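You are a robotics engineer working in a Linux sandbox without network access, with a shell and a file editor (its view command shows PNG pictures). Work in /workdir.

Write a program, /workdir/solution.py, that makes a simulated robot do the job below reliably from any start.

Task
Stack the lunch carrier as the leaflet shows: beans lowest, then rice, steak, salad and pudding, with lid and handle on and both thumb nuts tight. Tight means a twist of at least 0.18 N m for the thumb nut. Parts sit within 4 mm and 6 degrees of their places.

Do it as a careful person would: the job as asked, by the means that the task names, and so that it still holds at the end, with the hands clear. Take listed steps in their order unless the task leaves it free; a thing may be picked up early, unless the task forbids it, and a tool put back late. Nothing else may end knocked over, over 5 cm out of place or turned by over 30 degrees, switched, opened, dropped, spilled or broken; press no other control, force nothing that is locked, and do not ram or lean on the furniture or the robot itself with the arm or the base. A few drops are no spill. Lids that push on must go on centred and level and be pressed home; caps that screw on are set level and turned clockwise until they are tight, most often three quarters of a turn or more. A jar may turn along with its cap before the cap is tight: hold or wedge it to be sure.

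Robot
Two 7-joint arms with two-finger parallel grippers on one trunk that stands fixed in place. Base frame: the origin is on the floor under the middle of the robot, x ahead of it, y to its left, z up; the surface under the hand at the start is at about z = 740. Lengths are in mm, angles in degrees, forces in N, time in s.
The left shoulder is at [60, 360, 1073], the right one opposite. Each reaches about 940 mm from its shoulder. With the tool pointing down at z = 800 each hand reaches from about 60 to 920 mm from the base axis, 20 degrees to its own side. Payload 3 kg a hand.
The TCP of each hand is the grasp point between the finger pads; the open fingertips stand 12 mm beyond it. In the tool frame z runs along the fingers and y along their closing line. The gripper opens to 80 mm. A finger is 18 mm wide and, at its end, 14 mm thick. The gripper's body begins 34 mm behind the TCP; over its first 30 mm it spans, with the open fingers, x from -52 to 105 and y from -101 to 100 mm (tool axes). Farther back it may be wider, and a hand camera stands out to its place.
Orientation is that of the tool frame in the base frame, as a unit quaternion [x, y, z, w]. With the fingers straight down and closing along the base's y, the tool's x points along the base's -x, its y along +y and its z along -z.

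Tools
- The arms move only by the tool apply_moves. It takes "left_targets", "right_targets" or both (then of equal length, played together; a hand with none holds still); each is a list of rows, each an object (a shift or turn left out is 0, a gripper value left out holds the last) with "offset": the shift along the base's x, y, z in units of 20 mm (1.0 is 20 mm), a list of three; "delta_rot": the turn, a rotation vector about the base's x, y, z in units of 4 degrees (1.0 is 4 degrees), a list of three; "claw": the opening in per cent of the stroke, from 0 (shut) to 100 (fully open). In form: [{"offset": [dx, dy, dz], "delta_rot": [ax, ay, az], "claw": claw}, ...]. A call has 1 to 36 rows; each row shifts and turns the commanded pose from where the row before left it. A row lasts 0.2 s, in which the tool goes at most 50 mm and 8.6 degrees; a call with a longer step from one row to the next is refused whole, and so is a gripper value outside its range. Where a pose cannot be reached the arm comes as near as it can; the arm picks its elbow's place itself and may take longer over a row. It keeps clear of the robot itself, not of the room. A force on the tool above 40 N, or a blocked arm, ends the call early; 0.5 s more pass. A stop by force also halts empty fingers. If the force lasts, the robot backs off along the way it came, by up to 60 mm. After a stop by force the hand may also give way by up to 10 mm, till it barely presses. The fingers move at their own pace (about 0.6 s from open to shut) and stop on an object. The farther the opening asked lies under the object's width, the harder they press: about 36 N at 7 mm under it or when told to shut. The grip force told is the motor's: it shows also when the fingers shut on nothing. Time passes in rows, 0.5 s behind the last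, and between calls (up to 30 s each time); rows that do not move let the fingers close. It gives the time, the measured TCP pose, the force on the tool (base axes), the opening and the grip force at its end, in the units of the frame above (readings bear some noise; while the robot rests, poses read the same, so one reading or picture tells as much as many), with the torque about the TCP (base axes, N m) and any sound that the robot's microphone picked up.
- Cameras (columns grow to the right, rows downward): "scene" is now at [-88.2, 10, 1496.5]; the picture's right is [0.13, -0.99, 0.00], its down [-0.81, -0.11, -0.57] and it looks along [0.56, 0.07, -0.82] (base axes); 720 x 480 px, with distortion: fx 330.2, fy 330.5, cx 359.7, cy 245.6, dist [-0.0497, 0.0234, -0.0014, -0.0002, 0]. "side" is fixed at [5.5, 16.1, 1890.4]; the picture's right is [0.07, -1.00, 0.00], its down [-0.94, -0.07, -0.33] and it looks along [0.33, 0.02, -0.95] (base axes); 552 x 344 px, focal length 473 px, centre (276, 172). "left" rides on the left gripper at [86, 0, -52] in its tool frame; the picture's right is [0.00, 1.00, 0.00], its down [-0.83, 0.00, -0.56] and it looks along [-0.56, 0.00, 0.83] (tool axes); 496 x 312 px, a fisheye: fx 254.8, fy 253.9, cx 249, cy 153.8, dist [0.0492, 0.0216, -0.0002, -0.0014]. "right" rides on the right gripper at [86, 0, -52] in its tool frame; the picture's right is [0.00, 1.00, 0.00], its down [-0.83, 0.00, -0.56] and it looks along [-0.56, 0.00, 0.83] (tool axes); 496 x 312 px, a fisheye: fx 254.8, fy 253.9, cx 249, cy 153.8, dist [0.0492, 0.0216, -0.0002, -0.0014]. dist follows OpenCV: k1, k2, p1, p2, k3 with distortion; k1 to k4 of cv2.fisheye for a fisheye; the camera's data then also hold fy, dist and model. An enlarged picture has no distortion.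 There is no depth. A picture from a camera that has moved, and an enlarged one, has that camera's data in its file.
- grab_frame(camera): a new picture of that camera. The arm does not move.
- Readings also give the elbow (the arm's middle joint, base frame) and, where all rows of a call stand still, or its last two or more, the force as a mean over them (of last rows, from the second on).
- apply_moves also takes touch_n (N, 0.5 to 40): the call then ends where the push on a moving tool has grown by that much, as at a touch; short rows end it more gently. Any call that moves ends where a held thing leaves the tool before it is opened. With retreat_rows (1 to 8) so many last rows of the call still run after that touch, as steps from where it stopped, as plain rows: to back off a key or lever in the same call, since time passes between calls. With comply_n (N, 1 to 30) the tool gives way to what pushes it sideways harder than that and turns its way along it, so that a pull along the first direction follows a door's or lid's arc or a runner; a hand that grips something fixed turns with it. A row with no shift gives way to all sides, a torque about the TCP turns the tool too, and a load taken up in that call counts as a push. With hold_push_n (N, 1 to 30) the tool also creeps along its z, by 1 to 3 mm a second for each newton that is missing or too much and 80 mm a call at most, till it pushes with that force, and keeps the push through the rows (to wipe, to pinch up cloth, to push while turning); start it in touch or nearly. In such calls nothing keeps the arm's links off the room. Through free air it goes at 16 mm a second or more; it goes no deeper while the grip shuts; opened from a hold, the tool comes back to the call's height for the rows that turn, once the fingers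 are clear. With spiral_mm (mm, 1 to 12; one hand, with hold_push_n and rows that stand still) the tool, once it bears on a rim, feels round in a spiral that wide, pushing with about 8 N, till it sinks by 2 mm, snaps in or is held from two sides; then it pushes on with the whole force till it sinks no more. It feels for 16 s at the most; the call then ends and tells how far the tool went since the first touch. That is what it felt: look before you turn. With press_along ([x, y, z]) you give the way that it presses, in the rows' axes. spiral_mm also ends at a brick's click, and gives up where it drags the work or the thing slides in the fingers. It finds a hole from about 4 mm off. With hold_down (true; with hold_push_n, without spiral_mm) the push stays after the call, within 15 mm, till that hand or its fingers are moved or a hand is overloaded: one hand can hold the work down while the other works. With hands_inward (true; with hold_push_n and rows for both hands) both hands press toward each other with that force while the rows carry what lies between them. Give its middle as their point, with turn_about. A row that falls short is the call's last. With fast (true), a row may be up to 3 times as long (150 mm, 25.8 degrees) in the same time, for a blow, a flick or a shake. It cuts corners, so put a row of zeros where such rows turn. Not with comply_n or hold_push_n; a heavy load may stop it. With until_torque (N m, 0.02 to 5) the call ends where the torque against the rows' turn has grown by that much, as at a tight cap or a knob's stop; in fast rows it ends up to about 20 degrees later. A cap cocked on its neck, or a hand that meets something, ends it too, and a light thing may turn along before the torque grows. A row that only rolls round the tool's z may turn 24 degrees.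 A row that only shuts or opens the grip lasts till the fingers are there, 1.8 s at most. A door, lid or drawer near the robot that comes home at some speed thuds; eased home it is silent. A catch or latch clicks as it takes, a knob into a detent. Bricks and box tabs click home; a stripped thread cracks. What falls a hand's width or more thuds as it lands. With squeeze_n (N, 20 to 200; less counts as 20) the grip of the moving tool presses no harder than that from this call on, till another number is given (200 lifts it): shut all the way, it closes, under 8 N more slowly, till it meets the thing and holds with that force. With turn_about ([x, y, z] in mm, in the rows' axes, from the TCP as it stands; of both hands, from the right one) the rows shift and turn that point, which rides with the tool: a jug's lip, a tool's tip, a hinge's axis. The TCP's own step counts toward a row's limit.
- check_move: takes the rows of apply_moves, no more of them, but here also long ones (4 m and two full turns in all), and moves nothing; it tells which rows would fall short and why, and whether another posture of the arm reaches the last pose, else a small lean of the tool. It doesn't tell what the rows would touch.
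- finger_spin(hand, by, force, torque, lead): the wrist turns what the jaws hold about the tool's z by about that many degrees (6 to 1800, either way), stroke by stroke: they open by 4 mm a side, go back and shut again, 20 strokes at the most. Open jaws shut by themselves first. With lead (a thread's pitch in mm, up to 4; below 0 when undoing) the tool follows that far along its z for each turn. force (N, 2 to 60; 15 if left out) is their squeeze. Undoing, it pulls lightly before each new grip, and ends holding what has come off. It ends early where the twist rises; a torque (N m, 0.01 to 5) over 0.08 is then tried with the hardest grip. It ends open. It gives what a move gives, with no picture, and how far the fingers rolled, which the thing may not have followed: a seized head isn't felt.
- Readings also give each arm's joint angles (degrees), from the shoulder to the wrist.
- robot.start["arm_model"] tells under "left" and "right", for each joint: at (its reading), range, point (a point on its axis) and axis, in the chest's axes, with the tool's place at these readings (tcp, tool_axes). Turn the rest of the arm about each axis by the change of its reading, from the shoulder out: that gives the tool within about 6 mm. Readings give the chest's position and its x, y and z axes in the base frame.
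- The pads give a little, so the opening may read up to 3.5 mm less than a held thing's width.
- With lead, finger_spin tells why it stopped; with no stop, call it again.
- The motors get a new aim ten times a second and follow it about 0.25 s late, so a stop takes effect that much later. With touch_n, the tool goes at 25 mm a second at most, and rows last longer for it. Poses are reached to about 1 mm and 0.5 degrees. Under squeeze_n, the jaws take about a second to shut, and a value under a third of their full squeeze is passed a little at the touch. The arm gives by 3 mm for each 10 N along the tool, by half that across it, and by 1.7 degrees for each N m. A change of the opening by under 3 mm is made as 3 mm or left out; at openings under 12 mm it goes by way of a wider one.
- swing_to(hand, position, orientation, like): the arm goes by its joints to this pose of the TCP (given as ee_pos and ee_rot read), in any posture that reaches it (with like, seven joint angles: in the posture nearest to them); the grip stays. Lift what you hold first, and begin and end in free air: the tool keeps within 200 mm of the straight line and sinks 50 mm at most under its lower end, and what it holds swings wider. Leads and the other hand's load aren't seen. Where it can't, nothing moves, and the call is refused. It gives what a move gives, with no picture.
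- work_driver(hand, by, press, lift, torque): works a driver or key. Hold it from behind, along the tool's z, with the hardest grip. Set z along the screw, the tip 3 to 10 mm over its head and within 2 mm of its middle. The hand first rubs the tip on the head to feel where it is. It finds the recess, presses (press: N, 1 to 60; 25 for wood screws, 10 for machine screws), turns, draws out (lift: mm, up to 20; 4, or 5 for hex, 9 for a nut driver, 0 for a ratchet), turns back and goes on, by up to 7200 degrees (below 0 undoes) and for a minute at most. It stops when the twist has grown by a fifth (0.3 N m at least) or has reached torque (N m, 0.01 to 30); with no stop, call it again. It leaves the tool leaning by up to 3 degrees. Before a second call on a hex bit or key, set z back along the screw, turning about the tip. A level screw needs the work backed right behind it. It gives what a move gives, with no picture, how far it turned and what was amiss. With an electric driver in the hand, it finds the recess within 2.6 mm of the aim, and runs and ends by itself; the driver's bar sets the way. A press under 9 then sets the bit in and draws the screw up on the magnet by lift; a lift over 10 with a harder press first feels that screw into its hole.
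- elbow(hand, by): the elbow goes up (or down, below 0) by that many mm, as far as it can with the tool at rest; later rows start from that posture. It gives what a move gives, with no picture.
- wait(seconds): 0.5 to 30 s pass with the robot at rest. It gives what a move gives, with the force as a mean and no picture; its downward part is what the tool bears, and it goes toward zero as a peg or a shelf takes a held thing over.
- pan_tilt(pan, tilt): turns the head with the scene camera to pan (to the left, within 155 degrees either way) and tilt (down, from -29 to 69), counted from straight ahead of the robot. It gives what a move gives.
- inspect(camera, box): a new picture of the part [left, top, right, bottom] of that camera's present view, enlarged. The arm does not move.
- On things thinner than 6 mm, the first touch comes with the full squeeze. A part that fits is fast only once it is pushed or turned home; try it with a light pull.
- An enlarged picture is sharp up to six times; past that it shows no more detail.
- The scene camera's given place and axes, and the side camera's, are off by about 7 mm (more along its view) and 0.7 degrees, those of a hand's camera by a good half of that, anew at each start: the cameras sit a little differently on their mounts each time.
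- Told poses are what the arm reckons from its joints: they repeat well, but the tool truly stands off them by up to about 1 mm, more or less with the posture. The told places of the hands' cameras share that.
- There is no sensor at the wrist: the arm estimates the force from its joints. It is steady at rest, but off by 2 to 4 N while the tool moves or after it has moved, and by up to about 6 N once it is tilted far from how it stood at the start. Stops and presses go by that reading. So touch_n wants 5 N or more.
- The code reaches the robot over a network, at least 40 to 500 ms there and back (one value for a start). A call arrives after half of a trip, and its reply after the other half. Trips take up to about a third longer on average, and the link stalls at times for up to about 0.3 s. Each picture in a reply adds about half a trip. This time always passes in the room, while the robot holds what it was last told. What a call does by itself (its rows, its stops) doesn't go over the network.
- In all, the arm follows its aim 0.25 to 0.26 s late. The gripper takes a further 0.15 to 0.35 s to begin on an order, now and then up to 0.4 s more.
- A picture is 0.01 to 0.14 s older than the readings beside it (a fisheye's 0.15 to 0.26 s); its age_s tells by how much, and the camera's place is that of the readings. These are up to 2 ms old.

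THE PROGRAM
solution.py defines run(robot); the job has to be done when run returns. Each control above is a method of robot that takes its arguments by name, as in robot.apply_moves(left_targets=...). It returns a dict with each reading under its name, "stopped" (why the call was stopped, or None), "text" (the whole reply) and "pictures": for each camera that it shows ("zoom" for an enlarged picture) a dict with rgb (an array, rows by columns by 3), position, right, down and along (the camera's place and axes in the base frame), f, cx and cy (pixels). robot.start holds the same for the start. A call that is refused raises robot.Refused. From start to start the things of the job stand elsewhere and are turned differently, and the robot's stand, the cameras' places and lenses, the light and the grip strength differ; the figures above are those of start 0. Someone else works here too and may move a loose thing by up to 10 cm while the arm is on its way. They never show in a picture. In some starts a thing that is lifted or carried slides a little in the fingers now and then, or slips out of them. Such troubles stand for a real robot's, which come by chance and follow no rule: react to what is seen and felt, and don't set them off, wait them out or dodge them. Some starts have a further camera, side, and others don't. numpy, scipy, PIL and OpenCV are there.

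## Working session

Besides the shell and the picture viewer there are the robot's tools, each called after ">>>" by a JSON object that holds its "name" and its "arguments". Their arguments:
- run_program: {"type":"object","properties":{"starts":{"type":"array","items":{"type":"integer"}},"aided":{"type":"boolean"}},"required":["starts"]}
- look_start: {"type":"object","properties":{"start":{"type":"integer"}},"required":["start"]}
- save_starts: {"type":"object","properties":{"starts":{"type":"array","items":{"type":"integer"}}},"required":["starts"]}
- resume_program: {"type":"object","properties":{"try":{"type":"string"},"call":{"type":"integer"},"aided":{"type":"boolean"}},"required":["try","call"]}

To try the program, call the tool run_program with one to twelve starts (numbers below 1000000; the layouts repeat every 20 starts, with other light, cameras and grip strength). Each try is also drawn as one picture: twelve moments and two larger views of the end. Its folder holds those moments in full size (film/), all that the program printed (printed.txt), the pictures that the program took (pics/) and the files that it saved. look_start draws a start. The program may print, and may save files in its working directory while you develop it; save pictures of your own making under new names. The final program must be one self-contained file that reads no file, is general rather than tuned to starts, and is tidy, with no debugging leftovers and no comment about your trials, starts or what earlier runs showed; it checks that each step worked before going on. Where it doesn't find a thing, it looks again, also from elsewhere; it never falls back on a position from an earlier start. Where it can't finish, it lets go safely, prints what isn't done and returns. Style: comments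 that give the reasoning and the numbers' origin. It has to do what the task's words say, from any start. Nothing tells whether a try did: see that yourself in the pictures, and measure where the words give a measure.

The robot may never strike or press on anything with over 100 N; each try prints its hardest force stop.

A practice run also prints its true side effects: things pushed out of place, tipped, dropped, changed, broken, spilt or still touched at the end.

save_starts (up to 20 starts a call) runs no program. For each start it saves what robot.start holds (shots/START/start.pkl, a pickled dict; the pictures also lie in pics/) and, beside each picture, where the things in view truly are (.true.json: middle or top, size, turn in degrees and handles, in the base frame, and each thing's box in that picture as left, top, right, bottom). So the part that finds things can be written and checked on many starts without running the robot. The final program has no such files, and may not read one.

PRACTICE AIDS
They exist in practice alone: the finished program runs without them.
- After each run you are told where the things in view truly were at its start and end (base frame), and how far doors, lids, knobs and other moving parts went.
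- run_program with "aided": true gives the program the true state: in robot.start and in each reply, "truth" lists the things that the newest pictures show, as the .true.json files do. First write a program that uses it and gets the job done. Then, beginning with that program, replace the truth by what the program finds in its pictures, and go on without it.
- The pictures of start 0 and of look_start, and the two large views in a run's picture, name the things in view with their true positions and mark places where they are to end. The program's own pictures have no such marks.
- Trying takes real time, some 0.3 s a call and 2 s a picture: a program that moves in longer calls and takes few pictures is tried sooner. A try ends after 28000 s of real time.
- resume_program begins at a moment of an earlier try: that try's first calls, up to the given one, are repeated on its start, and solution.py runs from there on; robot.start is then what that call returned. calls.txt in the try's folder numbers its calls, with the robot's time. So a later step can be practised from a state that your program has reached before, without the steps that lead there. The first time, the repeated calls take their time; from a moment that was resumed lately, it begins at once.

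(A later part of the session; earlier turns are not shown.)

```bash
cd /workdir && cat src/c_fit.py src/d_arm.py
```

```text
# --------------------------------------------------------------------------------------------
# Fitting edge models to pictures
# --------------------------------------------------------------------------------------------

FULL_EDGE = 0.12     # a step in log brightness that is surely an edge
FAINT_EDGE = 0.025   # a step no larger than the table's speckle gives along a line


def camera_pose(picture):
    """The told pose of a picture's camera: x to the right, y down, z along the view."""
    pose = np.eye(4)
    u, _, vt = np.linalg.svd(np.stack([picture[k] for k in ("right", "down", "along")], 1))
    pose[:3, :3], pose[:3, 3] = u @ vt, picture["position"]
    return pose


class View:
    """An enlarged, hence undistorted, picture. mount corrects the camera's told pose."""

    def __init__(self, picture, mount=np.eye(4), tool=None, opening=0.0):
        self.told = camera_pose(picture)
        self.pose = self.told @ mount
        self.tool, self.opening = tool, opening
        self.f = float(picture["f"])
        # The told centre counts from the picture's corner, the arrays from a pixel's middle.
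        self.centre = np.array([picture["cx"], picture["cy"]], np.float32) - 0.5
        self.rgb = picture["rgb"].astype(np.float32)
        self.size = np.array(self.rgb.shape[1::-1])
        # On a log scale an edge counts by its ratio of brightness, whatever the exposure;
        # the added 20 levels keep the grain in dark places from counting.
        self.tone = cv2.GaussianBlur(np.log(self.rgb + 20), (0, 0), 0.8)
        self.fields = {}

    def grain(self, blur):
        """Edge directions, as (cos, sin) of twice their angle, seen at a blur in pixels.

        A clean edge gives length 1; speckle and food, with edges every way, give about 0.
        Returns the field and the factor by which it is smaller than the picture.
        """
        level = max(0, round(2 * math.log2(blur)))
        if level not in self.fields:
            shrink = 2 ** (level / 2)
            small = cv2.resize(self.tone, None, fx=1 / shrink, fy=1 / shrink,
                               interpolation=cv2.INTER_AREA)
            gx, gy = (cv2.Sobel(small, cv2.CV_32F, *d, scale=0.25) for d in ((1, 0), (0, 1)))
            tensor = np.stack([gx * gx - gy * gy, 2 * gx * gy, gx * gx + gy * gy], 2).mean(3)
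            tensor = cv2.GaussianBlur(tensor, (0, 0), 0.7)
            self.fields[level] = tensor[..., :2] / (tensor[..., 2:] + (FULL_EDGE / 2) ** 2), shrink
        return self.fields[level]

    def project(self, seen):
        """Pixels of points given in the camera's own frame."""
        return self.f * seen[..., :2] / np.maximum(seen[..., 2:], 1.0) + self.centre

    def pixels(self, points):
        return self.project(apply(inverse(self.pose), points))

    def swept(self, points, shifts):
        """Pixels of the points at each of many shifts: shifts by points by 2."""
        into = inverse(self.pose)
        return self.project(apply(into, points).astype(np.float32)[None]
                            + (shifts @ into[:3, :3].T).astype(np.float32)[:, None])

    def discord(self, shape, pose, shifts):
        """How far the colours speak against the shape at each shift; close up, edges suffice."""
        return 0.0

    def covers(self, pixels, margin=2):
        return np.all((pixels >= margin) & (pixels <= self.size - 1 - margin), axis=-1)

    def behind_hand(self, points):
        """Which of the points the camera's own fingers or gripper hide."""
        if self.tool is None:
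            return np.zeros(len(points), bool)
        into_tool = inverse(self.tool)
        return hidden(apply(into_tool, points), apply(into_tool, self.pose[:3, 3]),
                      hand_solids(self.opening))


def sample(image, pixels, border=cv2.BORDER_REPLICATE):
    pixels = np.asarray(pixels, np.float32)
    return cv2.remap(image, pixels[..., 0], pixels[..., 1], cv2.INTER_LINEAR, borderMode=border)


def hidden(points, eye, solids):
    """Which points one of the solids hides from the eye."""
    ray = eye - points
    ray[np.abs(ray) < 1e-6] = 1e-6
    out = np.zeros(len(points), bool)
    for low, high, is_round in solids:
        near, far = np.sort([(low - points) / ray, (high - points) / ray], axis=0)
        if is_round:
            off, flat = points[:, :2] - np.add(low, high)[:2] / 2, ray[:, :2]
            a, b = dot(flat, flat), dot(off, flat)
            root = np.sqrt(np.maximum(b * b - a * (dot(off, off) - (high[0] - low[0]) ** 2 / 4), 0))
            near[:, 0], far[:, 0] = (-b - root) / a, (-b + root) / a
        out |= np.maximum(near.max(1), 0) < np.minimum(far.min(1), 1)
    return out


class Probes:
    """The visible points of a shape's edges in one view, with their normals in the picture."""

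    def __init__(self, shape, view, pose, screens=()):
        """screens: further (shape, pose) that may stand in the line of sight."""
        eye = apply(inverse(pose), view.pose[:3, 3])
        edges = shape.edges(eye)
        counts = [len(e.points) for e in edges]
        points = np.vstack([e.points for e in edges])
        tangents = np.vstack([np.gradient(e.points, axis=0) for e in edges])
        world = apply(pose, points)
        pixels = view.pixels(world)
        along = unit(view.pixels(apply(pose, points + 0.01 * tangents)) - pixels)
        depth = apply(inverse(view.pose), world)[:, 2]
        keep = view.covers(pixels, 4) & (depth > 20) & ~hidden(points, eye, shape.solids)
        if shape.behind_hand:
            keep &= ~view.behind_hand(world)
        for other, place in screens:
            into = inverse(place)
            keep &= ~hidden(apply(into, world), apply(into, view.pose[:3, 3]), other.solids)
        self.view, self.keep = view, keep
        self.points, self.pixels, self.along = points[keep], pixels[keep], along[keep]
        # With rows growing downward this normal points to the right of the edge's run.
        self.normal = np.stack([-self.along[:, 1], self.along[:, 0]], 1)
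        self.scale = view.f / depth[keep]
        self.edge = np.repeat(np.arange(len(edges)), counts)[keep]
        self.sense = np.repeat([e.sense for e in edges], counts)[keep]
        self.name = np.repeat([e.name for e in edges], counts)[keep]

    def contrast(self, offsets):
        """The step in tone across each probe at these offsets (pixels) along its normal.

        Neighbours on an edge are averaged first: that cancels the table's speckle, not the edge.
        """
        grid = self.pixels[:, None] + offsets[None, :, None] * self.normal[:, None]
        step = (sample(self.view.tone, grid + self.normal[:, None])
                - sample(self.view.tone, grid - self.normal[:, None]))
        index = np.flatnonzero(self.keep)
        total, count = step.copy(), np.ones(len(step))
        for k in (1, 2):
            joined = (index[k:] - index[:-k] == k) & (self.edge[k:] == self.edge[:-k])
            total[k:] += step[:-k] * joined[:, None, None]
            total[:-k] += step[k:] * joined[:, None, None]
            count[k:] += joined
            count[:-k] += joined
        step = total / count[:, None, None]
        strength = np.sqrt(np.mean(step ** 2, axis=2))
        return np.where(step.sum(2) * self.sense[:, None] < 0, 0.0, strength)

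    def search(self, reach):
        """Find each probe's edge within reach (mm) of where it is expected."""
        self.reach = np.clip(reach * self.scale, 2.0, 60.0)
        if not len(self.points):
            self.shift = self.weight = np.zeros(0)
            return self
        width = int(self.reach.max()) + 1
        offsets = np.arange(-width, width + 1.0)
        c = self.contrast(offsets)
        peak = (c[:, 1:-1] >= c[:, :-2]) & (c[:, 1:-1] > c[:, 2:])
        away = offsets[None, 1:-1] / self.reach[:, None]
        merit = peak * np.sqrt(c[:, 1:-1]) * np.exp(-0.7 * away ** 2) * (np.abs(away) <= 1)
        rows, best = np.arange(len(c)), merit.argmax(1) + 1
        before, at, after = c[rows, best - 1], c[rows, best], c[rows, best + 1]
        self.shift = offsets[best] + 0.5 * (after - before) / np.maximum(
            2 * at - before - after, 1e-6) * (merit.max(1) > 0)
        self.weight = np.clip(at / FULL_EDGE, 0, 1) * (at > FAINT_EDGE) * (merit.max(1) > 0)
        return self

    def misses(self, seen_from):
        """Pixels by which the edges found lie off the shape, at this pose in the camera's frame."""
        pixels = self.view.project(apply(seen_from, self.points))
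        return dot(pixels - self.pixels, self.normal) - self.shift

    def hits(self):
        """Which probes have an edge within a pixel and a quarter, or 0.25 mm if that is more."""
        return (self.weight > 0) & (np.abs(self.shift) < np.maximum(1.25, 0.25 * self.scale))


def scan(shape, views, guess, half, step, turns=(0,), screens=()):
    """Matches of a shape on a grid of level shifts, up to half either way, and of turns.

    Returns the peaks as (score, pose), best first. The score is 1 if every edge is there,
    and about 0 by chance.
    """
    span = np.arange(-round(half / step), round(half / step) + 1) * step
    shifts = np.stack(np.meshgrid(span, span, [0]), -1).reshape(-1, 3)
    poses = [turned(guess, turn) for turn in turns]
    scores = np.zeros((len(poses), len(shifts)))
    for score, pose in zip(scores, poses):
        count = 0
        for view in views:
            probes = Probes(shape, view, pose, screens)
            if not len(probes.points):
                continue
            some = slice(None, None, math.ceil(len(probes.points) / 120))
            field, shrink = view.grain(0.7 * step * np.median(probes.scale))
            pixels = view.swept(apply(pose, probes.points[some]), shifts)
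            found = sample(field, (pixels + 0.5) / shrink - 0.5, cv2.BORDER_CONSTANT)
            nx, ny = probes.normal[some].T
            score += found[..., 0] @ (nx * nx - ny * ny) + found[..., 1] @ (2 * nx * ny)
            count += len(nx)
        score[:] = score / max(count, 20) - views[0].discord(shape, pose, shifts)
    best = scores.max(0)
    peaks = np.flatnonzero(best == ndimage.maximum_filter(best.reshape(len(span), -1), 7).ravel())
    return [(float(best[k]), shifted(poses[scores[:, k].argmax()], shifts[k]))
            for k in peaks[np.argsort(-best[peaks])][:5]]


def adjust(probes, seen_from, x, sigma):
    """Least squares for the unknowns x, each held to zero within its sigma.

    seen_from(x) gives, for each set of probes, the shape's pose in the camera's frame.
    """
    def misses(values):
        return np.concatenate([p.misses(t) for p, t in zip(probes, seen_from(values))])

    weight = np.concatenate([p.weight for p in probes])
    reach = np.concatenate([p.reach for p in probes])
    x, free = x.copy(), np.flatnonzero(sigma)
    now = misses(x)
    slope = np.stack([(misses(x + 0.01 * np.eye(len(x))[k]) - now) / 0.01 for k in free], 1)
    prior, step = sigma[free] ** -2.0, np.zeros(len(free))
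    for share in (0.6, 0.4, 0.25, 0.25, 0.25):
        # Cauchy weights drop the probes that took a neighbouring edge. Neighbours share their
        # pixels, so about five probes count as one measurement good to a pixel.
        w = 0.2 * weight / (1 + ((now + slope @ step) / np.maximum(share * reach, 0.6)) ** 2)
        step = -np.linalg.solve(slope.T @ (w[:, None] * slope) + np.diag(prior),
                                slope.T @ (w * now) + prior * x[free])
    x[free] += step
    return x


class Fit:
    """A shape's pose, refined in one or more views from a guess.

    sigma says how far the guess may be off along and about the shape's own axes.
    """

    def __init__(self, shape, views, guess, sigma, reaches, screens=()):
        x, sigma = np.zeros(6), np.array(sigma, float)
        cameras = [inverse(v.pose) for v in views]

        def pose(values):
            return guess @ rigid(values[:3], values[3:])

        def probes(reach):
            return [Probes(shape, v, pose(x), screens).search(reach) for v in views]

        for reach in reaches:
            x = adjust(probes(reach), lambda values: [c @ pose(values) for c in cameras], x, sigma)
        final = probes(reaches[-1])
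        self.pose = pose(x)
        self.hits = np.concatenate([p.hits() for p in final])
        self.names = np.concatenate([p.name for p in final])

    def share(self, *names):
        """The share of the visible edges (with these names) that the pictures confirm."""
        chosen = np.isin(self.names, names) if names else np.ones(len(self.hits), bool)
        return float(self.hits[chosen].sum() / max(chosen.sum(), 8))




class TopView(View):
    """One camera's enlarged pictures, joined as if it looked straight down at the table.

    A tint is a colour against the table's: the logs of red to green, of green to blue and of
    brightness. The light and the camera's colour cast drop out of it.
    """
    FAR, NEAR, SIDE = 1350, 150, 1000    # bounds on the table's plane; a pixel is 1 mm there

    def __init__(self, views, table):
        eye = views[0].pose[:3, 3]
        size = (2 * self.SIDE, self.FAR - self.NEAR)
        picture = dict(position=eye, right=(0, -1, 0), down=(-1, 0, 0), along=(0, 0, -1),
                       f=eye[2] - table, cx=self.SIDE - eye[1], cy=self.FAR - eye[0])
        corners = np.array([(x, y, table) for x in (self.FAR, self.NEAR) for y in (self.SIDE, -self.SIDE)])
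        in_top = np.float32([(-0.5, -0.5), (size[0] - 0.5, -0.5), (-0.5, size[1] - 0.5), np.add(size, -0.5)])
        total = np.zeros((size[1], size[0], 4), np.float32)
        for view in views:
            seen = apply(inverse(view.pose), corners)
            warp = cv2.getPerspectiveTransform(
                np.float32(view.f * seen[:, :2] / seen[:, 2:] + view.centre), in_top)
            total += cv2.warpPerspective(np.dstack([view.rgb, np.ones_like(view.rgb[..., 0])]), warp, size)
        shown = total[..., 3] > 0.5
        rgb = total[..., :3] / np.maximum(total[..., 3:], 0.5)
        middle = np.s_[self.FAR - 750:self.FAR - 250:5, self.SIDE - 550:self.SIDE + 550:5]
        table_colour = np.median(rgb[middle][shown[middle]], axis=0)
        rgb[~shown] = table_colour
        super().__init__(dict(picture, rgb=rgb))
        self.table = table
        r, g, b = cv2.split(np.log((cv2.blur(rgb, (3, 3)) + 5) / (table_colour + 5)))
        self.tints = np.dstack([r - g, g - b, (r + g + b) / 3])

    def discord(self, shape, pose, shifts):
        total = 0.0
        for points, tint in shape.patches(apply(inverse(pose), self.pose[:3, 3])):
            found = np.median(sample(self.tints, self.swept(apply(pose, points), shifts)), axis=1)
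            # Shade and gloss change the brightness most, and any tint by about 0.2.
            total += np.maximum(np.linalg.norm((found - tint) * (1, 1, 0.5), axis=1) - 0.2, 0)
        return total

    def find(self, shape):
        """Likely places of a shape on the table, as (score, pose)."""
        rough = [peak for x in range(300, 1000, 200) for y in range(-600, 601, 200) for peak in
                 scan(shape, [self], upright(x, y, self.table, 0), 100, shape.step, shape.rough_yaws)]
        rough.sort(key=lambda peak: -peak[0])
        return [scan(shape, [self], upright(*pose[:3, 3], 0), 3 * shape.step, shape.step / 2.5,
                     shape.yaws)[0] for _, pose in rough[:6]]


# --------------------------------------------------------------------------------------------
# The arms
# --------------------------------------------------------------------------------------------

# Link lengths, read off arm_model: upper arm, the elbow's jog off both axes, forearm, the
# wrist's offset from the tool's axis, and from there to the TCP.
UPPER, JOG, FORE, WRIST, HAND = 316.0, 82.5, 384.0, 88.0, 207.0
# From shoulder to wrist: 5 degrees short of the elbow's stop, and 10 mm short of full stretch.
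SPAN = (242.0, 710.0)
# The told place of a hand's camera in the tool's frame.
LENS = rigid((86.4, 0, -51.9), (0, -34.2, 0)) @ rigid(turn=(0, 0, 90))
# Balls (x, y, z, radius) in the tool's frame that cover the gripper, its camera and the wrist.
HAND_BALLS = np.array(
    [(0, y, -66, 32) for y in range(-72, 73, 24)] + [(0, y, -48, 14) for y in (-88, 88)]
    + [(85, 0, -56, 22), (55, 0, -70, 24), (-30, 0, -60, 22), (-64, 0, -125, 24)]
    + [(0, 0, z, 47) for z in range(-130, -271, -35)], float)
# Balls (back from the wrist, toward the robot's middle, radius) that cover the forearm.
FOREARM_BALLS = np.array([(0, 0, 55), (0, 70, 55), (70, 75, 45), (140, 55, 50), (200, 10, 60),
                          (260, 0, 62), (320, 0, 62)], float)


class Setback(Exception):
    """A step went wrong, in a way that a new look and a new try may mend."""


class Link:
    """The robot's controls, with its newest readings."""

    def __init__(self, robot):
        self.robot, self.readings = robot, dict(robot.start)

    def call(self, control, **arguments):
        try:
            reply = getattr(self.robot, control)(**arguments)
        except self.robot.Refused as refusal:
            raise Setback(f"{control} was refused: {refusal}") from refusal
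        self.readings.update(reply)
        return reply

    def zoom(self, camera, box):
        return self.call("inspect", camera=camera, box=[int(b) for b in box])["pictures"]["zoom"]


def gap(centres, solid):
    """How far points lie outside a solid; 0 inside it."""
    outside = np.maximum(np.maximum(solid.low - centres, centres - solid.high), 0)
    if not solid.is_round:
        return np.linalg.norm(outside, axis=-1)
    radial = np.linalg.norm(centres[..., :2] - (solid.low + solid.high)[:2] / 2, axis=-1)
    return np.hypot(np.maximum(radial - solid.high[1], 0), outside[..., 2])


class Arm:
    """One arm, always kept in the upright plane through its shoulder and its hand.

    Left to itself the elbow drifts, as the hand turns, into postures that sweep the forearm
    over the table. So the arm travels by swings to known postures, and rows serve only for
    upright lines and short shifts, which keep the posture.
    """

    def __init__(self, link, name):
        self.link, self.name = link, name
        self.side = 1 if name == "left" else -1
        model = link.readings["arm_model"][name]
        self.shoulder = np.add(link.readings["chest position"], model["point"][0])
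        self.ranges = np.array(model["range"])
        self.fisheye = link.robot.start["pictures"][name]
        self.mount = np.eye(4)    # the camera's true pose, in the frame of its told one
        self.trim = np.eye(4)     # the tool's pose by the last picture, in that of its told one
        self.held = None          # the pose of the held part in the tool's frame

    def read(self, what):
        return self.link.readings[f"{self.name}_{what}"]

    @property
    def told(self):
        return rigid(self.read("ee_pos"), Rotation.from_quat(self.read("ee_rot")).as_rotvec(degrees=True))

    @property
    def pose(self):
        return self.told @ self.trim

    # ---- Postures ----

    def posture(self, poses):
        """For tool poses: the joint angles, the wrist's place and the forearm's direction."""
        flange = poses[..., :3, 3] - HAND * poses[..., :3, 2] - self.shoulder
        out = unit(flange * (1, 1, 0))
        pitch = np.arctan2(dot(poses[..., :3, 2], out), -poses[..., 2, 2])
        ahead = dot(flange, out) - WRIST * np.cos(pitch)
        above = flange[..., 2] - WRIST * np.sin(pitch)
        span, upper, fore = np.hypot(ahead, above), math.hypot(UPPER, JOG), math.hypot(FORE, JOG)

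        def corner(side, opposite):
            return np.arccos(np.clip((side ** 2 + span ** 2 - opposite ** 2) / (2 * side * span), -1, 1))

        rise = np.arctan2(above, ahead)
        upper_rise = rise + corner(upper, fore) + math.atan2(JOG, UPPER)
        fore_rise = rise - corner(fore, upper) - math.atan2(JOG, FORE)
        heading = np.arctan2(out[..., 1], out[..., 0])
        roll = self.side * (np.arctan2(poses[..., 1, 0], poses[..., 0, 0]) - heading) - np.pi
        joints = np.degrees(np.stack(
            [-self.side * heading, np.pi / 2 - upper_rise, 0 * span, upper_rise - fore_rise,
             0 * span, fore_rise + np.pi / 2 - pitch, roll], -1))
        middle = self.ranges.mean(1)
        wrist = self.shoulder + ahead[..., None] * out + above[..., None] * UP
        forearm = np.cos(fore_rise)[..., None] * out + np.sin(fore_rise)[..., None] * UP
        return middle + wrap(joints - middle), wrist, forearm

    def within_reach(self, pose):
        """The pose, moved toward or away from the shoulder as far as the arm's span demands."""
        off = self.posture(pose)[1] - self.shoulder
        ahead = math.hypot(*off[:2])
        least, most = (math.sqrt(max(s ** 2 - off[2] ** 2, 0)) for s in (SPAN[0] + 3, SPAN[1] - 3))
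        # With the wrist under 170 mm ahead of the shoulder, the hand would meet the upper arm.
        return shifted(pose, (np.clip(ahead, max(least, 170), most) - ahead) * unit(off * (1, 1, 0)))

    def strain(self, poses, obstacles, opening=None):
        """What speaks against each tool pose: 0 if nothing, up to 1 for each tight spot, or inf.

        obstacles are (shape, pose). The fingers count only if their opening is given.
        """
        joints, wrist, forearm = self.posture(poses)
        span = np.linalg.norm(wrist - self.shoulder, axis=-1)
        slack = np.minimum(joints - self.ranges[:, 0], self.ranges[:, 1] - joints).min(-1)
        balls = HAND_BALLS if opening is None else np.vstack([HAND_BALLS] + [
            [(0, y * (opening / 2 + 7), 2, 9), (0, y * (opening / 2 + 12), -20, 13)] for y in (1, -1)])
        inward = -self.side * unit(np.cross(UP, (wrist - self.shoulder)))
        centres = np.concatenate([
            np.einsum("pij,bj->pbi", poses[:, :3, :3], balls[:, :3]) + poses[:, None, :3, 3],
            wrist[:, None] - FOREARM_BALLS[:, :1] * forearm[:, None]
            + FOREARM_BALLS[:, 1:2] * inward[:, None]], 1)
        radii = np.concatenate([balls[:, 3], FOREARM_BALLS[:, 2]])
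        room = np.full(len(poses), np.inf)
        for shape, pose in obstacles:
            local = apply(inverse(pose), centres)
            for solid in shape.bulk:
                room = np.minimum(room, (gap(local, solid) - radii).min(1))
        # Each margin with the value from which on it is ample.
        margins = [(room, 30), (slack - 3, 20), (span - SPAN[0], 40), (SPAN[1] - span, 50)]
        return sum(np.where(m < 0, np.inf, np.clip(1 - m / ample, 0, 1) ** 2) for m, ample in margins)

    # ---- Moves ----

    def command(self, control, may_stop=False, **arguments):
        stopped = self.link.call(control, **arguments)["stopped"]
        if self.held is not None and (self.read("grip_width") < 2 or "left the tool" in (stopped or "")):
            self.held = None
            raise Setback("it slipped out of the fingers")
        if stopped and not may_stop:
            raise Setback(f"the {self.name} arm was stopped: {stopped}")
        return bool(stopped)

    def rows(self, rows, may_stop=False, **options):
        """Play rows, in calls of 36 at the most. Returns whether they were stopped."""
        return any(self.command("apply_moves", may_stop, **{f"{self.name}_targets": rows[k:k + 36]}, **options)
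                   for k in range(0, len(rows), 36))

    def glide(self, target, step=30.0, touch=None, bend=False):
        """Go straight to a pose, step mm a row; with bend, keep within reach on the way.

        With touch (N) the move ends where it meets something, and returns whether it did.
        """
        start = self.pose
        shift, turn = step_between(start, target)
        count = math.ceil(max(np.linalg.norm(shift) / step, np.linalg.norm(turn) / 6, 1))
        way = [rigid(start[:3, 3] + t * shift, t * turn) @ shifted(start, -start[:3, 3])
               for t in np.arange(1, count + 1) / count]
        way = [start] + [self.within_reach(pose) if bend else pose for pose in way]
        steps = [step_between(a, b) for a, b in zip(way, way[1:])]
        # The last row stands still, so that a fisheye's late picture shows the hand at rest.
        rows = [dict(offset=(s / 20).tolist(), delta_rot=(t / 4).tolist()) for s, t in steps] + [{}]
        return self.rows(rows, True, touch_n=touch) if touch else self.rows(rows)

    def rise(self, z):
        if self.pose[2, 3] < z - 5:
            self.glide(raised(self.pose, z), bend=True)

    def swing(self, target):
        """Swing to a pose, in free air. Between such postures the tool stays upright."""
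        start, target = self.pose, self.within_reach(target)
        (first, near, _), (last, far, _) = self.posture(start), self.posture(target)
        heading = -self.side * (last[0] - first[0])
        reach = [math.hypot(*(pose[:3, 3] - self.shoulder)[:2]) for pose in (start, target)]
        # A swing sags as the elbow opens; in legs of 150 mm that is under 10 mm.
        legs = math.ceil(abs(reach[1] - reach[0]) / 150)
        for t in np.arange(1, legs) / legs:
            outward = unit((start[:3, 3] - self.shoulder) * (1, 1, 0)) * t * (reach[1] - reach[0])
            leg = shifted(turned(start, self.side * t * (last[6] - first[6])),
                          outward + t * (target[2, 3] - start[2, 3]) * UP)
            self.swing_straight(upright(*self.shoulder, t * heading) @ shifted(leg, -self.shoulder))
        self.swing_straight(target)

    def swing_straight(self, pose):
        self.command("swing_to", hand=self.name, position=pose[:3, 3].tolist(),
                     orientation=Rotation.from_matrix(pose[:3, :3]).as_quat().tolist(),
                     like=self.posture(pose)[0].tolist())

    def around(self, heading, reach, z, roll=180):
        """A pose at a reach from the shoulder, heading degrees out to this arm's own side."""
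        place = apply(upright(*self.shoulder[:2], z, self.side * heading), (reach, 0, 0))
        return pointing_down(*place, self.side * (heading + roll))

    def claw(self, opening):
        """Set the fingers' opening, in mm of their 80 mm stroke."""
        self.rows([{"claw": opening / 0.8}])

    # ---- Pictures ----

    def view(self, box):
        picture = self.link.zoom(self.name, box)
        # The camera's told pose follows the tool more truly than the told TCP does.
        tool = camera_pose(picture) @ inverse(LENS)
        self.trim = inverse(self.told) @ tool
        return View(picture, self.mount, tool, self.read("grip_width"))

    def pixels(self, points):
        """Where points lie in the fisheye's own picture."""
        seen = apply(inverse(self.pose @ LENS @ self.mount), points)
        angle = np.minimum(np.arctan2(np.hypot(*seen[:, :2].T), seen[:, 2]), 1.3)
        lens = self.fisheye
        radius = angle * np.polyval([*lens["dist"][::-1], 1], angle ** 2)
        return unit(seen[:, :2]) * radius[:, None] * (lens["f"], lens["fy"]) + (lens["cx"], lens["cy"])

    def look(self, points, margin):
        """An enlarged picture of the points, with a margin (mm) round them."""
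        pixels = self.pixels(np.vstack([points + margin * k * axis for axis in np.eye(3)[:2] for k in (1, -1)]))
        size = np.array(self.fisheye["rgb"].shape[1::-1])
        low, high = np.clip([pixels.min(0), pixels.max(0)], 0, size)
        # Boxes under 110 px are enlarged over 4.5 times, which only blurs the edges.
        half = np.maximum(high - low, 110) / 2
        middle = np.clip((low + high) / 2, half, size - half)
        return self.view([*(middle - half), *(middle + half)])

    def outline(self, shape, pose):
        """The points of a shape's edges, in the base frame."""
        eye = apply(inverse(pose) @ self.pose, LENS[:3, 3])
        return apply(pose, np.vstack([edge.points for edge in shape.edges(eye)]))
```

```bash
cd /workdir && cat src/e_job.py dev/trace.py dev/rv.py
```

```text
# --------------------------------------------------------------------------------------------
# The job
# --------------------------------------------------------------------------------------------

TABLE = 740.0    # about; the hands' cameras measure it
HIGH = 330.0     # travel height of the TCP over the table: a held pan clears rods and leaflet by 25
TOUCH = 7.0      # N; above the 2 to 4 N by which the force reading drifts in motion
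TWIST = 0.32     # N m; the 0.18 asked for, with room for the reading's drift
ROUGH = (2.5, 1.5, 1.0, 0.6, 0.6)    # mm within which a fit seeks its edges, round by round
FINE = (1.0, 0.6, 0.5)


class Thing:
    """Something on the table. pose is None while its place is unknown."""

    def __init__(self, name, shape, seat=None):
        self.name, self.shape, self.pose = name, shape, None
        self.seat = seat    # height of its underside in the finished carrier


Plan = collections.namedtuple("Plan", "strain arm grip goal")


def parts():
    """The parts in the leaflet's order. Pans nest 4 mm deep, so they follow every 38 mm."""
    pans = [("bean pan", (0.40, 0.20, -0.55), (1.13, 0.10, -1.00)),       # red
            ("rice pan", (0.00, -0.05, 0.65), (-0.40, -0.68, -0.70)),     # blue
            ("steak pan", (0.40, 0.24, -0.29), (0.18, 0.90, -0.25)),      # yellow
            ("salad pan", (-0.10, 0.70, 0.25), (-0.65, 0.43, -0.80)),     # green
            ("pudding pan", (0.59, 0.77, -0.33), (-0.02, -0.04, 0.20))]   # white
    return ([Thing(name, Pan(food, wall), 7 + 38 * k) for k, (name, food, wall) in enumerate(pans)]
            + [Thing("lid", Lid(), 195), Thing("handle", Handle(), 219)]
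            + [Thing(f"{which} thumb nut", Nut(), 225) for which in ("first", "second")])


class Job:
    def __init__(self, robot):
        self.link = Link(robot)
        self.arms = [Arm(self.link, name) for name in ("left", "right")]
        self.table = TABLE
        self.stack, self.leaflet = Thing("frame", Stack()), Thing("leaflet", Leaflet())
        self.loose = parts()
        self.free_rods = [ROD, -ROD]
        self.bias = np.zeros(3)    # by how much the scene camera's places are off
        self.working = None        # the arm that is over the table

    def things(self):
        return [self.stack, *self.loose, self.leaflet]

    def obstacles(self, but=None):
        return [(t.shape, t.pose) for t in self.things() if t.pose is not None and t is not but]

    # ---- Getting about ----

    def park(self, arm):
        arm.rise(self.table + HIGH)
        arm.swing(arm.around(55, 400, self.table + 480))

    def travel(self, arm, pose):
        """Bring the hand high over a pose, with the other arm out of the way."""
        if self.working is not arm:
            self.park(self.arms[arm is self.arms[0]])
            self.working = arm
        arm.rise(self.table + HIGH)
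        arm.swing(raised(pose, self.table + HIGH))

    # ---- Finding things ----

    def scene_view(self):
        """The table by the scene camera. Arms raised straight ahead hide the least of it."""
        for arm in self.arms[::-1] if self.working is self.arms[1] else self.arms:
            arm.rise(self.table + HIGH)
            arm.swing(arm.around(0, 380, self.table + 560))
        self.working = None
        self.link.call("pan_tilt", pan=0, tilt=52)
        boxes = [(x, y, x + 210, y + 140) for x in (45, 255, 465) for y in (100, 240)]
        views = [View(self.link.zoom("scene", box)) for box in boxes]
        for view in views:
            view.pose = shifted(view.pose, self.bias)
        return TopView(views, self.table)

    def survey(self):
        """Look for all things whose place is unknown."""
        view = self.scene_view()
        found = [(score, thing, pose) for thing in self.things() if thing.pose is None
                 for score, pose in view.find(thing.shape) if score > 0.45]
        for score, thing, pose in sorted(found, key=lambda f: -f[0]):
            if thing.pose is None and all(apart(pose, place) > shape.core + thing.shape.core
                                          for shape, place in self.obstacles()):
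                thing.pose = pose

    def locate(self, arm, shape, guess, doubt, sigma=(5, 5, 1, 0.3, 0.3, 5)):
        """Fit a shape, up to doubt mm from a guess, in a picture by the hand's camera."""
        views = [arm.look(arm.outline(shape, guess), doubt)]
        turns = np.linspace(-0.3, 0.3, 11) * doubt if len(shape.yaws) > 1 else [0]
        guess = scan(shape, views, guess, doubt, max(1.0, doubt / 20), turns)[0][1]
        return Fit(shape, views, guess, sigma, ROUGH)

    def calibrate(self, arm):
        """Find how a hand's camera really sits, from views of the frame and of its own fingers.

        Turning the hand shows the camera's offset from the tool's axis, the rods' length shows
        its tilt, and the fingers its height.
        """
        stack, sights = self.stack, []
        arm.claw(80)
        for roll in (-75, 0, 75):
            over = pointing_down(*stack.pose[:2, 3], self.table + HIGH, 0)
            joints = arm.posture(over)[0]
            self.travel(arm, turned(over, arm.side * (roll - 45 - joints[6])))
            arm.glide(arm.within_reach(raised(arm.pose, self.table + TIP + 50)))
            fingers = Fingers(arm.read("grip_width"))
            view = arm.look(np.vstack([arm.outline(stack.shape, stack.pose), arm.outline(fingers, arm.pose)]), 25)
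            guess = scan(stack.shape, [view], stack.pose, 45, 1.5, range(-8, 9, 2))[0][1]
            sights.append((view, Fit(stack.shape, [view], guess, (8, 8, 5, 1, 1, 4), ROUGH).pose))
        start = raised(upright(*np.mean([pose[:3, 3] for _, pose in sights], 0), yaw_of(sights[1][1])), self.table)

        def cameras(x):
            return [inverse(view.told @ rigid(x[:3], x[3:6])) for view, _ in sights]

        def frame_seen(x):
            return [camera @ start @ rigid(x[6:9], (0, 0, x[9])) for camera in cameras(x)]

        def all_seen(x):
            return frame_seen(x) + [inverse(LENS @ rigid(x[:3], x[3:6]))] * len(sights)

        x, sigma = np.zeros(10), np.array([5, 5, 5, 0.5, 0.5, 0.5, 20, 20, 2, 5])
        probes = [Probes(stack.shape, view, pose).search(0.8) for view, pose in sights]
        for _ in range(6):
            x = adjust(probes, frame_seen, x, sigma)
        for reach in ROUGH:
            arm.mount, stack.pose = rigid(x[:3], x[3:6]), start @ rigid(x[6:9], (0, 0, x[9]))
            for view, _ in sights:
                view.pose = view.told @ arm.mount
            probes = ([Probes(stack.shape, view, stack.pose).search(reach) for view, _ in sights]
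                      + [Probes(fingers, view, view.tool).search(reach) for view, _ in sights])
            x = adjust(probes, all_seen, x, sigma)
        shares = [float(p.hits().mean()) if len(p.points) else 0.0 for p in probes]
        trace("calibrated", arm, x=x, shares=shares, probes=probes)
        if min(shares[:len(sights)]) < 0.4:
            raise Setback("the views of the frame don't agree")
        self.table = stack.pose[2, 3]

    # ---- Choosing hand and grip ----

    def column(self, arm, pose):
        """Poses of the tool on its way down to a pose."""
        return [pose] + [arm.within_reach(shifted(pose, z * UP)) for z in (45, 100, 170)]

    def goals(self, part, grip, stack):
        """The poses that the part may take on the stack, with the tool's x along the rods' line."""
        rods = self.free_rods if isinstance(part.shape, Nut) else [0]
        return [stack @ upright(x, 0, part.seat, yaw - yaw_of(grip)) for x in rods for yaw in (0, 180)]

    def plan(self, part, stack):
        """The easiest way to bring a part onto the stack, if that stands at this pose."""
        others = self.obstacles(but=part)[1:] + [(self.stack.shape, stack)]
        tall = [others[-1]] + [o for o in others if o[0] is self.leaflet.shape]
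        best = Plan(np.inf, None, None, None)
        for arm, grip in itertools.product(self.arms, part.shape.grips):
            pick = arm.strain(np.array(self.column(arm, part.pose @ grip)), others, part.shape.opening).max()
            pick += tilt_of(grip) / 20
            if pick >= best.strain:
                continue
            for goal in self.goals(part, grip, stack):
                way = [raised(goal, z) @ grip for z in np.linspace(goal[2, 3], self.table + TIP + 20, 4)]
                if isinstance(part.shape, Nut):
                    way += [pointing_down(*goal[:2, 3], way[0][2, 3], yaw_of(way[0]) + a) for a in (-60, 60)]
                turn = abs(arm.posture(way[0])[0][6] - arm.posture(part.pose @ grip)[0][6])
                strain = pick + arm.strain(np.array(way), tall).max() + turn / 2000 + 0.05 * (arm is not self.working)
                if strain < best.strain:
                    best = Plan(strain, arm, grip, inverse(stack) @ goal)
        return best

    # ---- Picking up and putting down ----

    def pick(self, arm, thing, grip):
        shape = thing.shape
        self.travel(arm, thing.pose @ grip)
        arm.claw(shape.opening)
        for height, doubt in ((130, 35), (45, 6)):
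            arm.glide(shifted(thing.pose @ grip, height * UP), bend=True)
            fit = self.locate(arm, shape, raised(thing.pose, self.table), doubt)
            trace("located", arm, thing=thing, fit=fit)
            if fit.share() < 0.45:
                thing.pose = None
                raise Setback(f"the {thing.name} is not where it was")
            thing.pose = fit.pose
        if arm.glide(upright(*thing.pose[:2, 3], self.table, yaw_of(thing.pose)) @ grip, 5, TOUCH):
            raise Setback(f"the fingers met something on their way to the {thing.name}")
        arm.claw(0)
        if abs(arm.read("grip_width") - shape.width) > 2.5:
            arm.claw(shape.opening)
            raise Setback(f"the fingers shut to {arm.read('grip_width')} mm on the {thing.name}")
        arm.held = inverse(grip)
        arm.glide(shifted(arm.pose, 30 * UP), 10, bend=True)
        self.check_grip(arm, thing)

    def check_grip(self, arm, thing):
        """Measure how the part sits in the fingers. Returns by how much its holes have moved."""
        guess = arm.pose @ arm.held
        view = arm.look(arm.outline(thing.shape, guess), 5)
        guess = view.tool @ arm.held
        turns = range(-6, 7) if len(thing.shape.yaws) > 1 else [0]
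        guess = scan(thing.shape, [view], guess, 4, 0.8, turns)[0][1]
        fit = Fit(thing.shape, [view], guess, (3, 3, 2, 1.5, 1.5, 3 * (len(turns) > 1)), ROUGH)
        before, arm.held = arm.held, inverse(view.tool) @ fit.pose
        holes = [(x, 0, thing.shape.holes_low) for x in (thing.shape.core * 0 + ROD, -ROD)]
        moved = np.abs(apply(before, holes) - apply(arm.held, holes)).max()
        trace("held", arm, thing=thing, fit=fit, moved=moved)
        if fit.share() < 0.4 or fit.share("hole") < 0.4:
            arm.held = before
            raise Setback(f"the {thing.name} has shifted in the fingers")
        return moved

    def put_down(self, arm, thing, place):
        self.travel(arm, place @ inverse(arm.held))
        arm.glide(shifted(place, 30 * UP) @ inverse(arm.held), bend=True)
        arm.glide(shifted(place, -UP) @ inverse(arm.held), 3, TOUCH)
        self.release(arm, thing)
        thing.pose = place

    def release(self, arm, thing):
        arm.held = None
        arm.claw(thing.shape.opening)

    # ---- Threading a part onto the rods ----

    def measure_rods(self, arm, part, goal):
        """Measure the rods' tips from beside them, where the held part doesn't hide them."""
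        stack, views = self.stack, []
        low = max(TIP - 23, stack.shape.height + 3)
        for aside in part.shape.asides:
            over = raised(stack.pose @ goal, self.table + TIP + 16) @ inverse(arm.held)
            pose = over @ rigid((0, aside * (-1 if arm.held[1, 3] < -20 else 1), 0))
            if not views:
                self.travel(arm, pose)
            arm.glide(arm.within_reach(pose))
            for x in self.free_rods:
                tip = arm.outline(Tips([x], low), stack.pose)
                if not hidden(apply(inverse(arm.pose @ arm.held), tip[:1]),
                              apply(inverse(arm.held), LENS[:3, 3]), part.shape.solids)[0]:
                    views.append(arm.look(tip, 12))
        tips = Tips(self.free_rods, low)
        both = len(self.free_rods) == 2
        guess = scan(tips, views, stack.pose, 10, 0.6, np.arange(-3, 3.1, 0.5) if both else [0])[0][1]
        fit = Fit(tips, views, guess, (3, 3, 1, 0, 0, 2 * both), FINE)
        trace("rods", arm, thing=stack, fit=fit)
        if fit.share() < 0.45:
            stack.pose = None
            raise Setback("the frame is not where it was")
        stack.pose = fit.pose

    def thread(self, arm, part, goal):
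        """Lower the held part over the rods' tips, until they stand 9 mm in its holes."""
        self.measure_rods(arm, part, goal)
        tips = self.stack.pose[2, 3] + TIP - part.shape.holes_low

        def holding_at(z):
            return raised(self.stack.pose @ goal, z) @ inverse(arm.held)

        arm.glide(holding_at(tips + part.shape.holes_low + 16))
        for _ in range(4):
            arm.glide(holding_at(tips + 5), 12)
            self.check_grip(arm, part)
            shift, turn = step_between(arm.pose, holding_at(tips + 5))
            trace("aligned", arm, shift=shift, turn=turn)
            # The holes leave the rods 1 mm of play and the tips' chamfer takes up 1 mm more.
            if math.hypot(*shift[:2]) + ROD * math.radians(abs(turn[2])) < 0.5:
                break
        met = arm.glide(holding_at(tips - 9), 2, TOUCH)
        if self.check_grip(arm, part) > 2.5 or (met and arm.pose[2, 3] > holding_at(tips - 5)[2, 3]):
            raise Setback(f"the {part.name} caught on a rod's tip")

    def lower(self, arm, part, goal):
        """Slide the part down the rods until it rests."""
        seat = (self.stack.pose @ goal @ inverse(arm.held))[2, 3]
        for z, step in ((seat + 4, 5), (seat - 2, 1)):
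            for _ in range(3):
                if arm.pose[2, 3] > z + 1 and not arm.glide(raised(arm.pose, z), step, TOUCH):
                    break
                if step == 1:
                    break
        trace("lowered", arm, off=arm.pose[2, 3] - seat)
        if arm.pose[2, 3] > seat + 3:
            raise Setback(f"the {part.name} sticks on the rods")

    def is_seated(self, arm, part, goal):
        seat = self.stack.pose @ goal
        fit = self.locate(arm, part.shape, seat, 5, (3, 3, 2, 1, 1, 3))
        shift = fit.pose[:3, 3] - seat[:3, 3]
        trace("seated", arm, thing=part, fit=fit, shift=shift)
        return fit.share() > 0.4 and np.abs(shift).max() < 3

    def tighten(self, arm, nut, goal):
        """Run the nut down in strokes of 120 degrees, which keep the fingers off the handle's post."""
        middle = yaw_of(arm.pose)
        place = self.stack.pose @ goal
        z = place[2, 3] + 6
        for stroke in range(30):
            start = pointing_down(*place[:2, 3], z + 15, middle + 60)
            arm.claw(34)
            turn = wrap(yaw_of(start) - yaw_of(arm.pose))
            arm.swing_straight(start) if stroke == 0 else None
            arm.glide(start)
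            arm.claw(0)
            before = arm.read("wrist_torque")[2]
            stopped = arm.rows([dict(delta_rot=[0, 0, -2], offset=[0, 0, -0.001])] * 15, True, until_torque=TWIST)
            trace("stroke", arm, stroke=stroke, before=before, stopped=stopped)
            z = max(z - 1 / 3, place[2, 3])
            if stopped:
                held = arm.read("wrist_torque")[2]
                arm.claw(34)
                trace("twist", arm, held=held)
                return
        raise Setback(f"the {nut.name} doesn't get tight")

    def stack_part(self, part):
        if part.pose is None or self.stack.pose is None:
            self.survey()
        if part.pose is None or self.stack.pose is None:
            raise Setback(f"the {part.name} or the frame can't be seen")
        plan = self.plan(part, self.stack.pose)
        trace("plan", plan.arm, part=part, plan=plan)
        if plan.arm is None:
            raise Setback(f"neither arm can bring the {part.name} onto the frame")
        arm, goal, is_nut = plan.arm, plan.goal, isinstance(part.shape, Nut)
        self.pick(arm, part, plan.grip)
        self.thread(arm, part, goal)
        self.lower(arm, part, shifted(goal, 6 * is_nut * UP))
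        self.release(arm, part)
        if is_nut:
            self.tighten(arm, part, goal)
        if not self.is_seated(arm, part, goal):
            part.pose = None
            raise Setback(f"the {part.name} is not in its place")
        if is_nut:
            self.free_rods.remove(round(goal[0, 3]))
        else:
            self.stack.shape = Stack(part.shape, part.seat)
        self.loose.remove(part)

    def recover(self, part):
        for arm in self.arms:
            if arm.held is not None:
                arm.rise(self.table + HIGH)
                self.put_down(arm, part, part.pose)

    def run(self):
        self.survey()
        trace("surveyed", None, job=self)
        surveyed = self.stack.pose
        for arm in self.arms[::-1]:
            self.calibrate(arm)
        self.bias = (self.stack.pose - surveyed)[:3, 3] * (1, 1, 0)
        for thing in [*self.loose, self.leaflet]:
            if thing.pose is not None:
                thing.pose = shifted(thing.pose, self.bias)
        for attempt in range(14):
            if not self.loose:
                break
            part = self.loose[0]
            try:
                self.stack_part(part)
            except Setback as setback:
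                print("Setback:", setback)
                self.recover(part)
        for arm in self.arms[::-1] if self.working is self.arms[1] else self.arms:
            self.park(arm)
        print("Not done:" if self.loose else "Done.", ", ".join(p.name for p in self.loose))


def run(robot):
    Job(robot).run()


# ---- development only ----
import pickle, time
LOG=[]; TRUTH={}; NPIC=[0]
_call=Link.call
def _c(self,control,**a):
    r=_call(self,control,**a); CALLS[0]+=1
    if r.get('truth'):
        TRUTH['now']=r['truth']
    x=[l for l in r['text'].split('\n') if l.startswith('heard') or 'short' in l or 'leant' in l or 'reach' in l]
    if x or (r.get('stopped') and 'touch_n' not in a and 'until_torque' not in a): print('   !',CALLS[0],control,r.get('stopped'),[l[:150] for l in x])
    return r
CALLS=[0]; Link.call=_c
_fit=Fit.__init__
def _f(self,shape,views,guess,sigma,reaches,screens=()):
    _fit(self,shape,views,guess,sigma,reaches,screens); self.args=(shape,views,guess,sigma,reaches,screens)
Fit.__init__=_f
def R(v,n=1): return np.round(np.asarray(v,float),n).tolist()
def pack(v): return dict(rgb=v.rgb.astype(np.uint8),told=v.told,pose=v.pose,tool=v.tool,opening=v.opening,f=v.f,centre=v.centre)
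def err(name,pose):
    key={'frame':'carrier frame','lid':'carrier lid','handle':'carrying handle'}.get(name,'thumb nut' if 'nut' in name else name)
    T=[t for t in TRUTH.get('now',[]) if t['name']==key]
    if not T or pose is None: return ''
    t=min(T,key=lambda t:np.linalg.norm(np.array(t['centre'])-pose[:3,3]))
    c=apply(pose,(0,0,t['size'][2]/2))
    return f"err {R(c-t['centre'])} {round(wrap(yaw_of(pose)-t['yaw'],180),1) if 'nut' not in name else ''} tilt {tilt_of(pose):.1f}/{t['tilt']}"
def trace(what,arm,**k):
    head=f"{CALLS[0]} {what} {arm.name[0] if arm else ''}"; rec=dict(what=what,call=CALLS[0])
    if 'fit' in k:
        f=k.pop('fit'); t=k.pop('thing'); sh,views,*rest=f.args
        rec.update(name=t.name,shape=(type(sh).__name__,{a:b for a,b in vars(sh).items() if a in('places','low')}),views=[pack(v) for v in views],guess=rest[0],pose=f.pose,truth=TRUTH.get('now'))
        head+=f" {t.name} share {f.share():.2f} hole {f.share('hole','tip'):.2f} {err(t.name,f.pose)}"
    if what=='calibrated':
        rec.update(views=[pack(p.view) for p in k.pop('probes')[:3]],x=k['x'],truth=TRUTH.get('now'))
    if what=='plan':
        p=k.pop('plan'); head+=f" {k.pop('part').name} strain {p.strain:.2f}"+(f" lean {tilt_of(p.grip):.0f}" if p.arm else '')
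    if what=='surveyed':
        head+=' '+str([t.name for t in k.pop('job').things() if t.pose is None])
    if what in('stroke','twist','lowered'): head+=f" F {arm.read('force')} T {arm.read('wrist_torque')} w {arm.read('grip_width')} z {arm.pose[2,3]:.1f} yaw {yaw_of(arm.pose):.0f}"
    print(head,' '.join(f'{a} {R(b,2)}' for a,b in k.items()))
    if 'views' in rec:
        NPIC[0]+=1; pickle.dump(rec,open(f'rec{NPIC[0]:03d}.pkl','wb'))
import sys,pickle,glob,os; sys.path.insert(0,'/workdir')
for f in sorted(glob.glob('/workdir/src/*.py')): exec(open(f).read())
src=open('/workdir/dev/geo.py').read(); exec(src[src.index('def draw'):src.index('def bead')])
def unpack(d):
    p=dict(rgb=d['rgb'],position=d['told'][:3,3],right=d['told'][:3,0],down=d['told'][:3,1],along=d['told'][:3,2],f=d['f'],cx=d['centre'][0]+.5,cy=d['centre'][1]+.5)
    v=View(p,np.eye(4),d['tool'],d['opening']); v.pose=d['pose']; return v
def recs(run):
    for f in sorted(glob.glob(f'/workdir/runs/{run}/rec*.pkl')):
        r=pickle.load(open(f,'rb')); r['file']=f; yield r
def shape_of(r):
    n,k=r['shape']; return Pan(0,0) if n=='Pan' else globals()[n](**k)
def show(rs,path='/workdir/pics/m.png',cols=4,size=380,crop=True):
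    ims=[]
    for r in rs:
        for d in r['views']:
            v=unpack(d); ims.append(draw(v,[Probes(shape_of(r),v,r['pose']).search(.6)],crop=crop)); cv2.putText(ims[-1],str(r['call']),(5,40),0,1.2,(0,0,255),2)
    sheet(ims,path,cols,size)
if __name__=='__main__':
    C=[int(a) for a in sys.argv[2:]]; show([r for r in recs(sys.argv[1]) if r['call'] in C and 'shape' in r],crop=not os.environ.get('FULL'))
```

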